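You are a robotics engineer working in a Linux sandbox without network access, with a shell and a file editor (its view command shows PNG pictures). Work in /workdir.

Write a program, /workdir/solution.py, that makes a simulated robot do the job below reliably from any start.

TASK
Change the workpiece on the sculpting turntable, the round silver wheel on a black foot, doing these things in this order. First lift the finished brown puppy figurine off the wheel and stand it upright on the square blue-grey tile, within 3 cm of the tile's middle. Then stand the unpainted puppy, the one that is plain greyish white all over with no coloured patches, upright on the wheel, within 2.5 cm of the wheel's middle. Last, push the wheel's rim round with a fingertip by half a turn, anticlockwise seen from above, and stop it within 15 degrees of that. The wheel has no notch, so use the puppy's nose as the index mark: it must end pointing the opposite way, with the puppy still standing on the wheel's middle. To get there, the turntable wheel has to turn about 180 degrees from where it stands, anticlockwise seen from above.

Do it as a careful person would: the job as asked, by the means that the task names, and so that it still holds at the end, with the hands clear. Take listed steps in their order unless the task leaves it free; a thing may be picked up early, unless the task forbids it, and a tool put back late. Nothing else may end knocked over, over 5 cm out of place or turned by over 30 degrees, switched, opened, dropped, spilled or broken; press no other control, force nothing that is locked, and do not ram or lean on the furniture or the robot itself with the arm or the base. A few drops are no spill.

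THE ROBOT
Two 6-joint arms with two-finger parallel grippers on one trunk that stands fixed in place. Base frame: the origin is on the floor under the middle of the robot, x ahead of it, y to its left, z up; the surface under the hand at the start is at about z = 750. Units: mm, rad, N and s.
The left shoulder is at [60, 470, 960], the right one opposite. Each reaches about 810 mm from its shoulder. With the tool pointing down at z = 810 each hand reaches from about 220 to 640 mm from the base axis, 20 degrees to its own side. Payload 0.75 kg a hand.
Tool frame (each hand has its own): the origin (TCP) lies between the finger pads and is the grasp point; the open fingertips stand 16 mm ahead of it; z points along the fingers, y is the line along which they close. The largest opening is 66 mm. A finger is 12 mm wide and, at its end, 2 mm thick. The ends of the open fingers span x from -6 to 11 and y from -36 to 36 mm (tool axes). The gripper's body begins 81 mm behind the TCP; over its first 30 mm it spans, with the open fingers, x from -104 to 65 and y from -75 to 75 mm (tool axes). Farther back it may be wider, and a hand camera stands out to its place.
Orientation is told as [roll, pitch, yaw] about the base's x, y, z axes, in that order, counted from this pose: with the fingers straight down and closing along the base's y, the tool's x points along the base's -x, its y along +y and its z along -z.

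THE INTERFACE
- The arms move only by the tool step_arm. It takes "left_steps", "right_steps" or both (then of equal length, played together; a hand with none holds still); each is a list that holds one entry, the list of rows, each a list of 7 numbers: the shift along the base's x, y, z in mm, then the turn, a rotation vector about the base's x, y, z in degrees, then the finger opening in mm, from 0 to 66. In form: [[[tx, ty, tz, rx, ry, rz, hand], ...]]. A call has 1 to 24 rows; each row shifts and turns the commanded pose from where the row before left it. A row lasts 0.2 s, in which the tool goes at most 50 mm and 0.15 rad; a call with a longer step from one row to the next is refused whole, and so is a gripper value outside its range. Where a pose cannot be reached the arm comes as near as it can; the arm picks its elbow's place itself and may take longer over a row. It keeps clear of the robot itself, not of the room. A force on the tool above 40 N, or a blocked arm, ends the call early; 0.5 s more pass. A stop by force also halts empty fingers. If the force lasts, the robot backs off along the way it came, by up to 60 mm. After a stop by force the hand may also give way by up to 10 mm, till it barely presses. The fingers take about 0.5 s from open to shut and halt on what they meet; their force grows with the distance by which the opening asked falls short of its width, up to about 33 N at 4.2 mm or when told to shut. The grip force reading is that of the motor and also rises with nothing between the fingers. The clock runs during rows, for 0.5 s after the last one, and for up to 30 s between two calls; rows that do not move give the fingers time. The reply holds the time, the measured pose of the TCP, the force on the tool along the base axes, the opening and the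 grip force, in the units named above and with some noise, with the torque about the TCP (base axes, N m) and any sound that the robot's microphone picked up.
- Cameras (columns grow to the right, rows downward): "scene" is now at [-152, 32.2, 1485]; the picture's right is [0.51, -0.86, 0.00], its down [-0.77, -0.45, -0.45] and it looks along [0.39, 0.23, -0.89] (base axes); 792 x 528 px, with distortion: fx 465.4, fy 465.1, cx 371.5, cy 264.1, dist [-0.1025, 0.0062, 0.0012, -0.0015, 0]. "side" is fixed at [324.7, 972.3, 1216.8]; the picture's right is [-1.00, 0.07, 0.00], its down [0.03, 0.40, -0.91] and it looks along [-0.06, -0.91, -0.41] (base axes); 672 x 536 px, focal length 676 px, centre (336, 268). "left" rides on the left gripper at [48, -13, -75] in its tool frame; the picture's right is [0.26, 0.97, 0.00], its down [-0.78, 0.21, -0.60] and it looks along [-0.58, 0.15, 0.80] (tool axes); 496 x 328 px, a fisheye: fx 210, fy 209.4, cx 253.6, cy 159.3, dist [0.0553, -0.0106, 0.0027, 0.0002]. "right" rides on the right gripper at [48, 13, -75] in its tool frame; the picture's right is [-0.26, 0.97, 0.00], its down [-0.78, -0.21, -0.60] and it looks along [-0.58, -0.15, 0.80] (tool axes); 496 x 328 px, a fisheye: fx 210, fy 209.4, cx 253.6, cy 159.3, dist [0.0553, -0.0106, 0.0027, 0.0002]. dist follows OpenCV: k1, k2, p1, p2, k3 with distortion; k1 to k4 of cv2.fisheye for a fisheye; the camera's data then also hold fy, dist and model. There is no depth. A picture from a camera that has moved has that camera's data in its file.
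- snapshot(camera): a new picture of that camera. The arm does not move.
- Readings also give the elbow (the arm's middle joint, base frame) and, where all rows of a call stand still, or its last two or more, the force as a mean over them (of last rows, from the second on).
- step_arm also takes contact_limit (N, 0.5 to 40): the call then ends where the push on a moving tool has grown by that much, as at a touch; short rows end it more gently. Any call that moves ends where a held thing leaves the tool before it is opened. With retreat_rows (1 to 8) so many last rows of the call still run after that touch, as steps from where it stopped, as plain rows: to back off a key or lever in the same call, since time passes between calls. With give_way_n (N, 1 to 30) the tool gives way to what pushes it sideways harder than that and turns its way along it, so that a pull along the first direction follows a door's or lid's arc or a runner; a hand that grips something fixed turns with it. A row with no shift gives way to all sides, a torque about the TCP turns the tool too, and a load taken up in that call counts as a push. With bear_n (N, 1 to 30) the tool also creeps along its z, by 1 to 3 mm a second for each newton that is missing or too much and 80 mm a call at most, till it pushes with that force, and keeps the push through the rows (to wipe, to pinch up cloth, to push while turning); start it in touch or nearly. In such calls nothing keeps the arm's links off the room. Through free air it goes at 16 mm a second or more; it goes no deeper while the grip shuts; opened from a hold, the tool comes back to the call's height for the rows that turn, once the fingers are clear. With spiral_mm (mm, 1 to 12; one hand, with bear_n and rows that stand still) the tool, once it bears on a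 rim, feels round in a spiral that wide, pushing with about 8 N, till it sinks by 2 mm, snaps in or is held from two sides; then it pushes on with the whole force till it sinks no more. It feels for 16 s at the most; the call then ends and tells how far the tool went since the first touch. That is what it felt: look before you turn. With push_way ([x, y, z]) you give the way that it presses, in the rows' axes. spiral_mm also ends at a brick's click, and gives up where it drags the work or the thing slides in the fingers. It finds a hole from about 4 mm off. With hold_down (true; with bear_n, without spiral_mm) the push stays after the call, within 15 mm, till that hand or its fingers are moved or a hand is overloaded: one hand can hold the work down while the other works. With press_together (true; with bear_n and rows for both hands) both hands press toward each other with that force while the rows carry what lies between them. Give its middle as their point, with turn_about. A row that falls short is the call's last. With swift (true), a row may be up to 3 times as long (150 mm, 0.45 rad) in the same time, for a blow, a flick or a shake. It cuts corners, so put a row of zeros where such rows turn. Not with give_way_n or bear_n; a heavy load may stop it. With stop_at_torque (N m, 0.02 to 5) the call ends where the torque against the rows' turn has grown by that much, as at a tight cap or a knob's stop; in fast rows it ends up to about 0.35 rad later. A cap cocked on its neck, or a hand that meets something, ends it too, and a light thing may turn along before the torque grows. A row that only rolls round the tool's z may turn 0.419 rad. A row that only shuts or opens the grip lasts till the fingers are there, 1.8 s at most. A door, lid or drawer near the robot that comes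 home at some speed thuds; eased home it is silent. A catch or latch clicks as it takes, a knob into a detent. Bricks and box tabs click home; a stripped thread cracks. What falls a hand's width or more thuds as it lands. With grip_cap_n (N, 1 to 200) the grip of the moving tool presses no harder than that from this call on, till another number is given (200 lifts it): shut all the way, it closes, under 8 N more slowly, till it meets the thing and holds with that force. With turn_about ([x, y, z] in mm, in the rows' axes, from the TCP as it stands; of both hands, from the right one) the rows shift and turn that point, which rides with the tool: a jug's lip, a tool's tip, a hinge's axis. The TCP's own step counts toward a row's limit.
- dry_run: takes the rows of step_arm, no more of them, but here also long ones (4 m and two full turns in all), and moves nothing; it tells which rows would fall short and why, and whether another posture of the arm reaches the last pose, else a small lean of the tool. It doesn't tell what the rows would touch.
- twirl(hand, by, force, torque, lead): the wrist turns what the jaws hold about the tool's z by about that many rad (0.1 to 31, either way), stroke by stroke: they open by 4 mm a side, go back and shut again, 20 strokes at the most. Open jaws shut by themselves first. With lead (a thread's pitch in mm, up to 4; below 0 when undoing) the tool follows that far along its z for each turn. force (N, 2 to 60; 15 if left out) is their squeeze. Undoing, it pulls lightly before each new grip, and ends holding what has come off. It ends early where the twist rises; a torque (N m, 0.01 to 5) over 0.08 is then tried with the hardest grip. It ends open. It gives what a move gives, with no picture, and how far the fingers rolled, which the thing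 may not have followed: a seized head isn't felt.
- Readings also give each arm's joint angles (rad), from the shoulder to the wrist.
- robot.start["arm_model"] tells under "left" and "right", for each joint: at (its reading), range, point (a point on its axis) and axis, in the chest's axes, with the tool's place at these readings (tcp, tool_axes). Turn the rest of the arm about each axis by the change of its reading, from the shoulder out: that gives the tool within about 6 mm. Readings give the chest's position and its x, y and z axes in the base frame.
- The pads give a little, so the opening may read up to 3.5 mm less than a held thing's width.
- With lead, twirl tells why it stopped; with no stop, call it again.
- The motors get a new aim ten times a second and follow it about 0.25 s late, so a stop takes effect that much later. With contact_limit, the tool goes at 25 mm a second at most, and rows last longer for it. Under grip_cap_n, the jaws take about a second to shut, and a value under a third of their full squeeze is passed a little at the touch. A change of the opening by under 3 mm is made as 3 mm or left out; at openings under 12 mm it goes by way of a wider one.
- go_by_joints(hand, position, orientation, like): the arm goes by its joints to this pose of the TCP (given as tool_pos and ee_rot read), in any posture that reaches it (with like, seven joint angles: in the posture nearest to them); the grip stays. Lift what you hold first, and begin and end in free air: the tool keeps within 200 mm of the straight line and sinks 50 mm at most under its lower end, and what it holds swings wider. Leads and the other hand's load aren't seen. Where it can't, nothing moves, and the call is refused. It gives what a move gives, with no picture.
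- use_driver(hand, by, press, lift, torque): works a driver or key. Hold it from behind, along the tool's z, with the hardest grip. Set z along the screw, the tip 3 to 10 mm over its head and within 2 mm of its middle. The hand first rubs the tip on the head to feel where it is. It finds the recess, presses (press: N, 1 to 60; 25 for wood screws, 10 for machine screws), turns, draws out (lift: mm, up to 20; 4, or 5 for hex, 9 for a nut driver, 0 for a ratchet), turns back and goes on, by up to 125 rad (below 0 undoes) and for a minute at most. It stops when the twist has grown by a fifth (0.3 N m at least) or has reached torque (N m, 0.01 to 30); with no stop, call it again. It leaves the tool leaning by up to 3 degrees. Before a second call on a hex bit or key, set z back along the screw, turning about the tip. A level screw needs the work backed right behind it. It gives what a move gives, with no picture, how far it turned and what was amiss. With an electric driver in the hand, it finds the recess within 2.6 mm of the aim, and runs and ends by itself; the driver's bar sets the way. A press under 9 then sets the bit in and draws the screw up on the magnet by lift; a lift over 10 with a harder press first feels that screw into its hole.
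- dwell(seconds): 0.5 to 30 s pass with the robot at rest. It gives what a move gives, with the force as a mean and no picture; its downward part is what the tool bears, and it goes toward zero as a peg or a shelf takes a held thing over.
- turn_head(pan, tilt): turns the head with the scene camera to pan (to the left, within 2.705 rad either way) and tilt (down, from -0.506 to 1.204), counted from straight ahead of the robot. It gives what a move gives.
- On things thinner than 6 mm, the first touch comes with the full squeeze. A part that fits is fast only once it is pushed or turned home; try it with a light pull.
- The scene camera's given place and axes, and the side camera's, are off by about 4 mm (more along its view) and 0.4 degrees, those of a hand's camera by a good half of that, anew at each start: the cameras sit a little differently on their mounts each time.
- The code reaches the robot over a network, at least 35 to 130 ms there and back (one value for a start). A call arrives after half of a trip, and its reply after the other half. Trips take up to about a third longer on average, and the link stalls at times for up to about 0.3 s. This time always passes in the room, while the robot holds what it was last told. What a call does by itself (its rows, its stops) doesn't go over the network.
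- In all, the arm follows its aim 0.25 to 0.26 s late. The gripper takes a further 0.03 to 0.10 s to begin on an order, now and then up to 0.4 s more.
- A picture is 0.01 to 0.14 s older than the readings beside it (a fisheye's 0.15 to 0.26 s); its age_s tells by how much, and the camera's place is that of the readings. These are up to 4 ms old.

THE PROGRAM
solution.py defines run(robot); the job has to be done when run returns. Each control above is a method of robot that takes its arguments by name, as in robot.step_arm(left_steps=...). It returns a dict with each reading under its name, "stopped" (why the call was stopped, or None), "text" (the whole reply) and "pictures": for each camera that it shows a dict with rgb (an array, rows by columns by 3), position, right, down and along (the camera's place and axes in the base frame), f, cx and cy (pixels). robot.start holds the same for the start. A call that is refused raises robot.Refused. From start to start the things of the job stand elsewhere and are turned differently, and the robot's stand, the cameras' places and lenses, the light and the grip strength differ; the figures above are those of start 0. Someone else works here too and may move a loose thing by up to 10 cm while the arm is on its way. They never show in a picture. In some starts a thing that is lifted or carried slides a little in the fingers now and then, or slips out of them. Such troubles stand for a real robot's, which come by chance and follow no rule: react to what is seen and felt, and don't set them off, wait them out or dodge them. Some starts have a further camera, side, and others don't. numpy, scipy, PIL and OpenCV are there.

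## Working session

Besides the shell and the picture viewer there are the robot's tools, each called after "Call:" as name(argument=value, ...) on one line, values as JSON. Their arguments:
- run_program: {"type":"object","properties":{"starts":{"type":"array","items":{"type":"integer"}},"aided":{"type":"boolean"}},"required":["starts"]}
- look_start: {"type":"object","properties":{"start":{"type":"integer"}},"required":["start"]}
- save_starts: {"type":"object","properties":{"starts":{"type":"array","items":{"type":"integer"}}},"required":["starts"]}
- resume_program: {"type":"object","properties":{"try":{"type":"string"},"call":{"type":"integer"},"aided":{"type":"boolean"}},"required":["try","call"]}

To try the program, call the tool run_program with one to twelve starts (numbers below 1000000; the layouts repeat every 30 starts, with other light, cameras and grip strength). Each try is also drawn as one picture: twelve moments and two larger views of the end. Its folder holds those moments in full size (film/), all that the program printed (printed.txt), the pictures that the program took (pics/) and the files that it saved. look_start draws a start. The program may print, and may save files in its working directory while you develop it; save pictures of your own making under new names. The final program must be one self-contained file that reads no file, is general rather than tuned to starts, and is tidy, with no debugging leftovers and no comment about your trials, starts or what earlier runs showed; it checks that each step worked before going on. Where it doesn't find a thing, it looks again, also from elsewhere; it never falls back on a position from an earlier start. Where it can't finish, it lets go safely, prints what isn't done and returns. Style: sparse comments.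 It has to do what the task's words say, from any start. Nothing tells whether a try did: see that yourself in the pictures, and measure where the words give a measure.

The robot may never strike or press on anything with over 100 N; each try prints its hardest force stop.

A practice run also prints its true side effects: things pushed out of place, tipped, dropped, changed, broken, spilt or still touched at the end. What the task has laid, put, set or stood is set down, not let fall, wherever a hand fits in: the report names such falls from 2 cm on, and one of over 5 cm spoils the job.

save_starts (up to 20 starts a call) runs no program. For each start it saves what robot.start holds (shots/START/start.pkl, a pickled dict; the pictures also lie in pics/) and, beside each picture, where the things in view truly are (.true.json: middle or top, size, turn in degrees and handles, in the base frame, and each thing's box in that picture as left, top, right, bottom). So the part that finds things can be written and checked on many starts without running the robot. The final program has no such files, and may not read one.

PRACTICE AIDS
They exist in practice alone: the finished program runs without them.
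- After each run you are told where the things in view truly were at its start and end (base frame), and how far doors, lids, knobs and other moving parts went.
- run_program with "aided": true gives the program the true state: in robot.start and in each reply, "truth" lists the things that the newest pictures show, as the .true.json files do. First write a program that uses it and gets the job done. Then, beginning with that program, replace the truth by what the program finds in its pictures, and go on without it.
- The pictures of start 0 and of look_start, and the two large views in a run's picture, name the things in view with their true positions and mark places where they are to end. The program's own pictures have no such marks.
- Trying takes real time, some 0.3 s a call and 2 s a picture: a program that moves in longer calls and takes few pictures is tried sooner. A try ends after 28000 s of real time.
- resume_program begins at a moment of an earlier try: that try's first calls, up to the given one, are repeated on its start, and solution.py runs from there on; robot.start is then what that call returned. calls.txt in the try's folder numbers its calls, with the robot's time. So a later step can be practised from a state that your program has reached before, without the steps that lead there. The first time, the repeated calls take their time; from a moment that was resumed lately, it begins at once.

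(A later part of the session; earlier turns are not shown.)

```bash
cd /workdir/dev; wc -l see.py act.py dbg.py; cat see.py
```

```text
  509 see.py
  639 act.py
   72 dbg.py
 1220 total
"""Swap the puppy figurine on the sculpting turntable and push the wheel round by half a turn."""
from contextlib import suppress
from copy import copy
from dataclasses import dataclass
from itertools import chain, product

import cv2
import numpy as np
from scipy.optimize import least_squares
from scipy.spatial.transform import Rotation

# Lengths are in mm and angles in degrees, in the base frame; joint angles are in rad.
TABLE_Z = 750.0
TILE_Z, TILE_HALF = TABLE_Z + 6, 60.0
WHEEL_Z, WHEEL_R, GROOVES = TABLE_Z + 41, 75.0, (20.0, 35.0, 50.0)
STAND_X, STAND_Z = 190.0, 836.0  # front edge and top of the robot's own stand
WORK_MIDDLE, WORK_HALF, PUPPY_HALF = np.array([420.0, 0.0]), (260.0, 560.0), (220.0, 470.0)
UP = np.array([0.0, 0.0, 1.0])

# The figurine as ellipsoids (x: nose, y: ears, z: up, from a point 28 mm above its foot):
# middle, half axes, roll, yaw, log shade of the brown one. Parts off the middle come in pairs.
PUPPY_PARTS = [
#PARTS
]
PUPPY_FOOT, PUPPY_BACK, PUPPY_RADIUS = 28.0, 15.0, 32.0
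HEAD, WAIST = np.array(PUPPY_PARTS[0][:3]), np.array([0.0, 0.0, -14.0])
BROWN, WHITE = "brown puppy", "unpainted puppy"
USUAL_LIGHT = {BROWN: np.float32([-0.8, 0.7, 0.1, 0.1, 0.35, -0.5, 0, 0, -0.3, 0, 0, -0.6]),
               WHITE: np.float32([-0.35, 0, 0.1, 0.1, 0.25, -0.6, 0, 0, -0.4, 0, 0, -0.6])}
SURE, LIKELY, FAINT = {BROWN: 0.75, WHITE: 0.6}, {BROWN: 0.6, WHITE: 0.45}, {BROWN: 0.45, WHITE: 0.3}

# The arm. Points of the hand are in the tool frame, the corners of a finger from its inner face.
DOWN = np.diag([-1.0, 1.0, -1.0])
JOINTS = [0, 1, 3, 4, 5, 6]
LIKELY_OFFSETS = np.radians([1.2, 1.2, 1.2, 3, 3, 3])
WRIST, REACH = 200.0, 578.0
SHOULDER_PLAY = 26.0  # how far the aim can reverse up or down before the hand follows
OPEN, AJAR, EMPTY, GRIP_N = 66.0, 54.0, 12.0, 18.0
FINGER = np.array([(-23.2, 5.5, -50), (0.2, -1, 14), (9.6, -0.4, 15.3), (20.6, 29.3, -45)])
PAD, FINGERTIP = np.array([3.0, 0.0, -1.0]), np.array([9.0, 0.0, 16.0])
BETWEEN_FINGERS = np.array([(x, y, z) for x in (-32, 32) for y in (-22, 22) for z in (-22, 55)])
HAND_BODY = np.array([(x, y, z) for x in (-104, -60, -20, 20, 65) for y in (-75, -37, 0, 37, 75) for z in (-81, -111)]
                     + [(x, y, -WRIST) for x in (-70, 70) for y in (-70, 70)])

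CLUTTER_Z, CLEAR_Z, CARRY_Z, HOVER = TABLE_Z + 130, WHEEL_Z + 105, WHEEL_Z + 68, 65.0
BARE_DEPTH = 50.0  # farther than this beyond the wheel's middle, tools stand on the table
LEANS, ASLANT = (-52.0, 66.0), 20.0  # how far a hand should lean at most, and a puppy that is to rock upright
SWEEP = [np.array([x, y, TABLE_Z + 20]) for x in (265, 430) for y in (80, 240, 400, -80, -240, -400)]
WHEEL_VIEWS = [(0, 20, 110), (-45, 25, 70), (-85, 25, 70), (0, 10, 70), (85, 25, 70), (45, 25, 70), (0, 35, 70)]
HALF_TURN, LONGEST_STROKE, RIM_PATH_R = 180.0, 70.0, WHEEL_R - 8


def turn(axis, degrees):
    return Rotation.from_euler(axis, degrees, degrees=True).as_matrix()


def rotation(vector):
    return cv2.Rodrigues(np.radians(np.asarray(vector, float)))[0]


def rotation_vector(matrix):
    return Rotation.from_matrix(matrix).as_rotvec(degrees=True)


def wrap(degrees):
    return (degrees + 180) % 360 - 180


def bearing(v):
    return float(np.degrees(np.arctan2(v[1], v[0])))


def direction(degrees):
    a = np.radians(degrees)
    return np.stack([np.cos(a), np.sin(a), np.zeros_like(a)], -1)


def unit(v):
    return v / np.linalg.norm(v, axis=-1, keepdims=True)


def apart(a, b):
    return float(np.hypot(a[0] - b[0], a[1] - b[1]))


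def blur(image, sigma):
    return cv2.GaussianBlur(image, (0, 0), sigma)


def disc(radius):
    n = 2 * int(round(radius)) + 1
    return cv2.getStructuringElement(cv2.MORPH_ELLIPSE, (n, n))


def correlate(image, kernel):
    return cv2.filter2D(image, -1, np.float32(kernel), borderType=cv2.BORDER_CONSTANT)


def peak(score):
    return np.unravel_index(np.argmax(score), score.shape)


def best(fits):
    return max(fits, key=lambda fit: fit[0], default=(0.0, None))


@dataclass
class Pose:
    origin: np.ndarray
    axes: np.ndarray

    def __matmul__(self, other):
        return Pose(self.at(other.origin), self.axes @ other.axes)

    def at(self, points):
        return self.origin + points @ self.axes.T

    def inverse(self):
        return Pose(-self.origin @ self.axes, self.axes.T)

    def to(self, other):
        """The step (shift and rotation vector) that leads to the other pose."""
        return np.r_[other.origin - self.origin, rotation_vector(other.axes @ self.axes.T)]

    def moved(self, step):
        return Pose(self.origin + step[:3], rotation(step[3:]) @ self.axes)

    def shifted(self, shift):
        return Pose(self.origin + shift, self.axes)

    def backed(self, distance):
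        return self.shifted(-distance * self.axes[:, 2])

    @property
    def heading(self):
        return bearing(self.axes[:, 0])

    @property
    def upright(self):
        return self.axes[2, 2] > 0.98

    @property
    def lean(self):
        """How far a hand's fingers lean from straight down, about the line along which they close."""
        return bearing(-self.axes[2, [2, 0]])


def pose_of(origin, axes):
    return Pose(np.array(origin, float), Rotation.from_matrix(np.transpose(axes)).as_matrix())


def camera_pose(data):
    return pose_of(data["position"], [data["right"], data["down"], data["along"]])


class Picture:
    """A picture with its camera; `clear` marks the pixels that the robot's black parts do not hide."""

    def __init__(self, data, camera=None):
        self.rgb = np.float32(data["rgb"])
        self.log = np.log(self.rgb[..., 1] + 25)
        camera = camera or camera_pose(data)
        self.position, self.axes = camera.origin, camera.axes
        self.focal = np.array([data["f"], data.get("fy", data["f"])])
        self.centre = np.array([data["cx"], data["cy"]])
        self.lens = np.array(data.get("dist", np.zeros(5)), float)
        self.fisheye = data.get("model") == "fisheye"
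        self.clear = 1 - np.float32(self._black_parts())
        self.tint = tint(blur(self.rgb, 1))
        self.grey = np.clip(np.percentile(self.tint[self.clear > 0, 0], 80), -0.35, 0)

    def _black_parts(self):
        bright = blur(self.rgb, 1).max(-1)
        dark = np.uint8(bright < 0.3 * np.percentile(bright, 90))
        _, labels, stats, _ = cv2.connectedComponentsWithStats(cv2.morphologyEx(dark, cv2.MORPH_OPEN, disc(2)))
        large = stats[:, cv2.CC_STAT_AREA] > 1500
        large[0] = False
        return cv2.dilate(np.uint8(large[labels]), disc(3))

    def project(self, points):
        q, k = (points - self.position) @ self.axes, self.lens
        if self.fisheye:
            r = np.hypot(q[..., 0], q[..., 1]) + 1e-9
            t = np.arctan2(r, q[..., 2])
            flat = q[..., :2] * (t * np.polyval([*k[3::-1], 1], t * t) / r)[..., None]
        else:
            x, y = np.moveaxis(np.clip(q[..., :2] / np.maximum(q[..., 2:], 1), -1.4, 1.4), -1, 0)
            r2 = x * x + y * y
            g = 1 + r2 * (k[0] + r2 * (k[1] + r2 * k[4]))
            flat = np.stack([x * g + 2 * k[2] * x * y + k[3] * (r2 + 2 * x * x),
                             y * g + 2 * k[3] * x * y + k[2] * (r2 + 2 * y * y)], -1)
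        return flat * self.focal + self.centre

    def sample(self, image, points):
        """The image's values at a grid of points in space, and which of them are in plain view."""
        uv = np.float32(self.project(points))
        values = cv2.remap(image, uv, None, cv2.INTER_CUBIC, borderMode=cv2.BORDER_REPLICATE)
        seen = cv2.remap(self.clear, uv, None, cv2.INTER_LINEAR) > 0.99
        if self.position[2] > STAND_Z:
            share = (STAND_Z - points[..., 2]) / (self.position[2] - points[..., 2])
            seen &= points[..., 0] + share * (self.position[0] - points[..., 0]) > STAND_X
        return values, np.float32(seen)

    def masked(self, points, clear=0):
        """The picture with the outline of these points marked as hidden, or as clear."""
        hull = cv2.convexHull(np.int32(np.round(self.project(points.reshape(-1, 3)))))
        other = copy(self)
        other.clear = cv2.polylines(cv2.fillConvexPoly(self.clear.copy(), hull, clear), [hull], True, clear, 5)
        return other

    def mm_per_pixel(self, point):
        return np.linalg.norm(point - self.position) / self.focal[0]


def level_grid(middle, z, half, step):
    x, y = (np.arange(-(h // step), h // step + 1) * step for h in np.broadcast_to(half, 2))
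    x, y = np.meshgrid(middle[0] + x, middle[1] + y, indexing="ij")
    return np.dstack([x, y, np.full_like(x, z, float)])


def tint(rgb):
    """Log blue and log green against red."""
    return np.log((rgb[..., [2, 1]] + 4).clip(1) / (rgb[..., :1] + 4).clip(1))


def finger_outlines(opening):
    """Points along the edges of the two fingers, in the tool frame."""
    corners = FINGER + [0, opening / 2, 0]
    edges = np.linspace(corners[:-1], corners[1:], 13, axis=1)
    return np.array([edges, edges * [1, -1, 1]])


def fit_mount(data, mount, opening):
    """The hand camera's pose in the tool frame, shifted until the fingers' edges lie where it shows them."""
    picture = Picture(data, mount)
    bright = picture.rgb.max(-1)
    image = blur(np.minimum(bright / np.percentile(bright, 90), 0.6), 0.8)
    edges = finger_outlines(opening)[:, :, 3:-2]
    across = 0.7 * unit(np.cross(np.gradient(edges, axis=2), edges - mount.origin))
    across[1] *= -1
    shift = np.zeros(3)
    for step in (1.0, 0.25):
        shifts = shift + step * (np.indices((17, 17, 17)).reshape(3, -1).T - 8)
        sides = (picture.project((edges + side * across).reshape(-1, 3) - shifts[:, None]) for side in (1, -1))
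        outer, inner = (cv2.remap(image, np.float32(uv), None, cv2.INTER_LINEAR) for uv in sides)
        shift = shifts[np.argmax((outer - inner).sum(1))]
    return mount.shifted(shift)


def find_tile(picture, near=None):
    """The middle of a square of the tile's size that is bluer than the white of the table, or None."""
    step = 2.0
    grid = level_grid(WORK_MIDDLE, TILE_Z, WORK_HALF, step) if near is None else level_grid(near, TILE_Z, 220, step)
    rgb, seen = picture.sample(picture.rgb, grid)
    blue, green = np.moveaxis(tint(blur(rgb, 1.2)), -1, 0)
    grey = (np.abs(blue) < 0.45) & (np.abs(green - blue / 2) < 0.1) & (rgb.max(-1) < 235)
    pull = 0 if near is None else 0.3 * np.linalg.norm(grid[..., :2] - near[:2], axis=-1)
    offsets = level_grid((0, 0), 0, 104, step)
    outside = [np.abs(offsets @ turn("z", angle)).max(-1) - TILE_HALF for angle in range(0, 90, 3)]
    kernels = [np.where(out < 0, 1.0, np.where(out < 12, -1.0, 0.0)) for out in outside]
    fits = []
    for margin in (0.03, 0.07, 0.11, 0.16):
        votes = np.where(grey & (blue > picture.grey + margin), seen, -seen)
        scores = [correlate(votes, kernel) - pull for kernel in kernels]
        score, kernel = max(zip(scores, kernels), key=lambda fit: fit[0].max())
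        at = peak(score)
        shares = [[correlate(m, part / part.sum())[at] for m in (votes, seen)] for part in (kernel > 0, kernel < 0)]
        (inside, inside_seen), (border, border_seen) = shares
        square = inside > 0.35 * inside_seen and border < -0.85 * border_seen
        if square and min(inside_seen, border_seen) > 0.25:
            fits.append((score[at], grid[at]))
    return best(fits)[1]


def find_wheel(picture, near=None):
    """The middle of the wheel's top from the edge of its rim, or None."""
    step = 1.5
    grid = level_grid(WORK_MIDDLE, WHEEL_Z, WORK_HALF, step) if near is None else level_grid(near, WHEEL_Z, 200, step)
    image, seen = picture.sample(picture.log, grid)
    gx, gy = np.gradient(blur(image, 0.9))
    weight = seen / (gx * gx + gy * gy + 0.012 ** 2)
    x, y, _ = np.moveaxis(level_grid((0, 0), 0, 84, step), -1, 0)
    ring = np.exp(-0.5 * ((np.hypot(x, y) - WHEEL_R) / 1.5) ** 2)
    ring, twice = ring / ring.sum(), 2 * np.arctan2(y, x)
    score = (correlate((gx * gx - gy * gy) * weight, ring * np.cos(twice))
             + correlate(2 * gx * gy * weight, ring * np.sin(twice)))
    at = peak(score)
    return grid[at] if score[at] > 0.45 else None


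def fit_wheel(picture, near):
    """The pose of the wheel's top as a hand camera sees it, from the grooves in it, or None."""
    fine = blur(picture.log, 0.7)
    lines = np.clip(cv2.morphologyEx(fine, cv2.MORPH_BLACKHAT, disc(2)), 0, 0.08)
    lines -= blur(lines, 3)
    radius = np.linalg.norm(level_grid((0, 0), 0, 56, 1.0), axis=-1)
    rings = sum(np.exp(-0.5 * (radius - r) ** 2) for r in GROOVES)
    fits = []
    for z in WHEEL_Z + np.arange(-15, 16, 5):
        grid = level_grid(near, z, 95, 1.0)
        score = correlate(np.multiply(*picture.sample(lines, grid)), rings)
        fits.append((score.max(), grid[peak(score)]))

    spokes = np.tile(direction(np.arange(0, 360, 4.0)), (len(GROOVES), 1))
    radii = np.repeat(GROOVES, 90)
    pose = np.r_[best(fits)[1], 0, 0]
    for width in (3.0, 2.0, 1.5):
        across = np.linspace(-width, width, 25)
        points = pose[:3] + (spokes[:, None] * (radii[:, None] + across)[..., None]) @ rotation([*pose[3:], 0]).T
        values, seen = picture.sample(lines, points)
        values = cv2.blur(values, (1, 3))
        darkest = values.argmax(1)
        used = (seen.min(1) > 0) & (values.max(1) > 0.006) & (darkest > 0) & (darkest < 24)
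        if used.sum() < 40:
            return None
        rays, wanted = points[np.arange(len(darkest)), darkest][used] - picture.position, radii[used]
        weights = np.sqrt(np.minimum(values.max(1)[used] / 0.03, 1))

        def misses(q):
            normal = rotation([*q[3:], 0])[:, 2]
            hits = picture.position + rays * ((q[:3] - picture.position) @ normal / (rays @ normal))[:, None]
            off = (np.linalg.norm(hits - q[:3], axis=1) - wanted) * weights
            return np.r_[off, (q[2] - WHEEL_Z) / 20, q[3:] / 8]

        fit = least_squares(misses, pose, loss="soft_l1", f_scale=0.3)
        pose = fit.x
    agreeing = (np.abs(fit.fun[:-3] / weights) < 0.5).sum()
    return Pose(pose[:3], rotation([*pose[3:], 0])) if agreeing > max(50, 0.6 * used.sum()) else None


class Figurine:
    """Ray-casts the puppy into terms whose weighted sum gives its look in any soft light."""

    def __init__(self, parts):
        rows = [(p, side) for p in parts for side in ((1, -1) if p[1] else (1,))]
        self.centres = np.float32([(p[0], side * p[1], p[2]) for p, side in rows])
        self.shades = np.float32([p[8] for p, _ in rows])
        axes = np.array([turn("xz", [side * p[6], side * p[7]]) for p, side in rows])
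        sizes = np.array([p[3:6] for p, _ in rows])[:, None]
        forms = np.float32((axes / sizes ** 2) @ axes.transpose(0, 2, 1))
        self.square = forms.reshape(-1, 9).T
        self.slope = forms.transpose(1, 0, 2).reshape(3, -1)
        self.linear = np.einsum("kij,kj->ki", forms, self.centres)
        self.constant = (self.linear * self.centres).sum(1)
        ball = np.vstack([direction(np.arange(0, 360, 20)) * np.cos(a) + UP * np.sin(a) for a in np.linspace(-1.5, 1.5, 11)])
        self.skin = (self.centres[:, None] + ball @ (axes * sizes).transpose(0, 2, 1)).reshape(-1, 3)

    def _product(self, a, b):
        return (a[:, :, None] * b[:, None]).reshape(-1, 9) @ self.square

    def _level(self, points):
        return self._product(points, points) - 2 * points @ self.linear.T + self.constant

    def cast(self, eye, rays, pose):
        """The rays that hit, and there: 1, shade, normal, occlusion, direction of the occlusion."""
        axes = np.float32(pose.axes)
        eye, rays = np.float32(pose.inverse().at(eye)), rays @ axes
        points = eye - rays * (rays @ eye)[:, None]
        hit = np.flatnonzero((points ** 2).sum(1) < PUPPY_RADIUS ** 2)
        rays, points = rays[hit], points[hit]
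        a, b = self._product(rays, rays), self._product(rays, points) - rays @ self.linear.T
        root = b * b - a * (self._level(points) - 1)
        depths = np.where(root > 0, (-b - np.sqrt(np.abs(root))) / a, np.float32(1e4))
        points = points + rays * depths.min(1)[:, None]
        keep = (depths.min(1) < 1e3) & (points[:, 2] > -PUPPY_FOOT - 2)
        hit, points, part = hit[keep], points[keep], depths.argmin(1)[keep]
        own = np.arange(len(hit)), part
        away = (points @ self.slope).reshape(len(hit), len(self.shades), 3) - self.linear
        away /= np.sqrt(np.einsum("nki,nki->nk", away, away))[..., None]
        normals = away[own]
        close = 1 / np.sqrt(np.maximum(self._level(points), 1))
        cover = np.clip((close - np.einsum("nki,ni->nk", away, normals)) / (1 + close), 0, 1)
        cover *= np.sqrt(cover) * close * close
        cover[own] = 0
        bent = -np.einsum("nk,nki->ni", cover, away)
        return hit, np.column_stack([np.ones(len(hit), np.float32), self.shades[part], normals @ axes.T,
                                     cover.sum(1), bent @ axes.T])


FIGURINE = Figurine(PUPPY_PARTS)
STANDING = [turn("z", yaw) for yaw in range(0, 360, 20)]
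LYING = [turn("zyz", [roll, tilt, yaw]) for yaw in range(0, 360, 20)
         for roll, tilt in ((0, 94), (120, 86), (155, 87), (180, 89), (205, 87), (240, 86))]


def depth(axes):
    """How far the standing or lying figurine reaches below its origin."""
    return PUPPY_BACK + (PUPPY_FOOT - PUPPY_BACK) * max(axes[2, 2], 0)


class View:
    """A square cut-out of a picture, seen straight toward a point, for matching a puppy."""

    def __init__(self, picture, puppy, middle, half=38.0, finest=0.7):
        self.eye, self.puppy = picture.position, puppy
        self.softness = 0.8 * picture.mm_per_pixel(middle)
        self.step = max(finest, 0.8 * self.softness)
        along = unit(middle - self.eye)
        down = unit(np.cross(along, picture.axes[:, 0]))
        self.across = np.array([down, np.cross(down, along)])
        self.offsets = level_grid((0, 0), 0, half, self.step)[..., :2]
        self.points = middle + self.offsets @ self.across
        self.rays = np.float32(unit(self.points - self.eye).reshape(-1, 3))
        image, self.seen = picture.sample(picture.log, self.points)
        self.detail = self.band(image, self.seen, 0)[..., 0]

    def band(self, layers, seen, softness=1):
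        """Keeps the detail between the camera's blur and 4 mm."""
        seen = np.atleast_3d(seen)
        layers = np.atleast_3d(blur(layers, np.hypot(0.8, softness * self.softness / self.step)))
        mean, share = (np.atleast_3d(blur(a, 4 / self.step)) for a in (layers * seen, seen))
        return (layers - mean / (share + 1e-3)) * seen

    def terms(self, pose):
        """Nine terms for the figurine, two for the slope of the background and one for the shadow."""
        out = np.zeros((len(self.rays), 12), np.float32)
        out[:, 9:11] = self.offsets.reshape(-1, 2) / 30
        floor = pose.origin[2] - depth(pose.axes)
        ground = self.rays * (np.float32(floor - self.eye[2]) / np.minimum(self.rays[:, 2:], -0.05))
        for centre in pose.at(FIGURINE.centres[:2]):
            v = np.float32(centre - self.eye) - ground
            d2 = np.einsum("ni,ni->n", v, v) + 1
            out[:, 11] += 170 * v[:, 2] / (d2 * np.sqrt(d2))
        hit, values = FIGURINE.cast(self.eye, self.rays, pose)
        out[hit] = 0
        out[hit, :9] = values
        out[:, 1] *= self.puppy == BROWN
        return out.reshape(*self.seen.shape, 12)

    def explain(self, pose):
        """Fits the light near the figurine: weights, their terms, what is left and where it counts."""
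        terms = self.terms(pose)
        zone = cv2.dilate(np.uint8(terms[..., 0]), disc(4 / self.step)) * self.seen > 0
        a, y = self.band(terms, self.seen)[zone], self.detail[zone]
        light = np.float32(np.linalg.solve(a.T @ a + 0.3 * np.eye(12), a.T @ y + 0.3 * USUAL_LIGHT[self.puppy]))
        return light, a, y - a @ light, zone

    def match(self, pose):
        """The share of the detail there that the figurine explains."""
        _, _, rest, zone = self.explain(pose)
        if zone.sum() * self.step ** 2 < 700:
            return 0.0
        return float(1 - (rest ** 2).mean() / ((self.detail[zone] ** 2).mean() + 1e-6))


def resting(pose, eye, level):
    """The pose slid along the line of sight until the figurine rests on that level."""
    ray = pose.origin - eye
    return Pose(eye + ray * (level + depth(pose.axes) - eye[2]) / ray[2], pose.axes)


def fit_puppy(picture, puppy, pose, level=None, rounds=8):
    """Moves the model, freely or resting on a level, until it explains the picture best; gives match and pose."""
    for _ in range(rounds):
        view = View(picture, puppy, pose.origin)
        shifts = view.across if level else [*view.across, 3 * unit(pose.origin - view.eye)]
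        spins = np.eye(3) if not level else [UP] if pose.upright else [UP, pose.axes[:, 2]]
        motions = view.step * np.array([[*s, 0, 0, 0] for s in shifts] + [[0, 0, 0, *3.5 * s] for s in spins])
        light, terms, rest, zone = view.explain(pose)
        slopes = np.dstack([(view.terms(pose.moved(m)) - view.terms(pose.moved(-m))) @ light / 2 for m in motions])
        a = np.hstack([view.band(slopes, view.seen)[zone], terms])
        amounts = np.linalg.solve(a.T @ a + 0.01 * np.eye(a.shape[1]), a.T @ rest)[:len(motions)]
        pose = pose.moved(np.clip(amounts, -3, 3) @ motions)
        pose = resting(pose, view.eye, level) if level else pose
        if np.abs(amounts).max() < 0.1:
            break
    return View(picture, puppy, pose.origin).match(pose), pose


def spot_puppy(picture, puppy, near, reach, attitudes):
    """Places within reach of a point where colour and shading are like the puppy's, best first."""
    middle = near + UP * depth(attitudes[0])
    spacing = 0.35 * np.linalg.norm(middle - picture.position)
    spots = []
    for cell in level_grid(middle, middle[2], np.add(reach, 0.49 * spacing), spacing).reshape(-1, 3):
        wide, close = (View(picture, puppy, cell, half, 1.6) for half in (34 + 0.7 * spacing, 34))
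        rays = wide.points - wide.eye
        places = wide.eye + rays * (middle[2] - wide.eye[2]) / np.minimum(rays[..., 2:], -1)
        tints = picture.sample(picture.tint, wide.points)[0]
        colour, colour_squared = (blur(t, 6 / wide.step) for t in (tints, tints ** 2))
        brown = colour[..., 0] < picture.grey - 0.33
        patchy = np.sqrt((colour_squared - colour ** 2).sum(-1).clip(0)) * (puppy == WHITE)
        allowed = ((np.abs(places - cell)[..., :2] < 0.55 * spacing) & (np.abs(places - middle)[..., :2] < reach)).all(-1)
        allowed &= (blur(wide.seen, 12 / wide.step) > 0.75) & (brown == (puppy == BROWN))
        if not allowed.any():
            continue
        window = np.clip((34 - np.linalg.norm(close.offsets, axis=-1)) / 6, 0, 1)
        energy = correlate(wide.detail ** 2, window)
        for axes in attitudes:
            model = close.band(close.terms(Pose(cell, axes)) @ USUAL_LIGHT[puppy], np.ones_like(close.seen))[..., 0]
            score = 2 * correlate(wide.detail, model * window) / (energy + (model ** 2 * window).sum())
            score = (score - patchy) * allowed
            at = peak(score)
            spots.append((score[at], Pose(places[at], axes)))
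    return sorted(spots, key=lambda spot: -spot[0])


def match_puppy(picture, puppy, near, reach, attitudes):
    """The best match and pose of a puppy that rests on the level of a point, within reach of it."""
    tried, fits = [], []
    for score, pose in spot_puppy(picture, puppy, near, reach, attitudes):
        steps = [other.to(pose) for other in tried]
        if score > 0.15 and all(np.linalg.norm(s[:3]) > 20 or np.linalg.norm(s[3:]) > 35 for s in steps):
            tried.append(pose)
            match, pose = fit_puppy(picture, puppy, pose, near[2], rounds=4)
            fits.append((match + 0.5 * score, pose))
        if len(tried) == 8:
            break
    return fit_puppy(picture, puppy, best(fits)[1], near[2]) if fits else (0.0, None)
```

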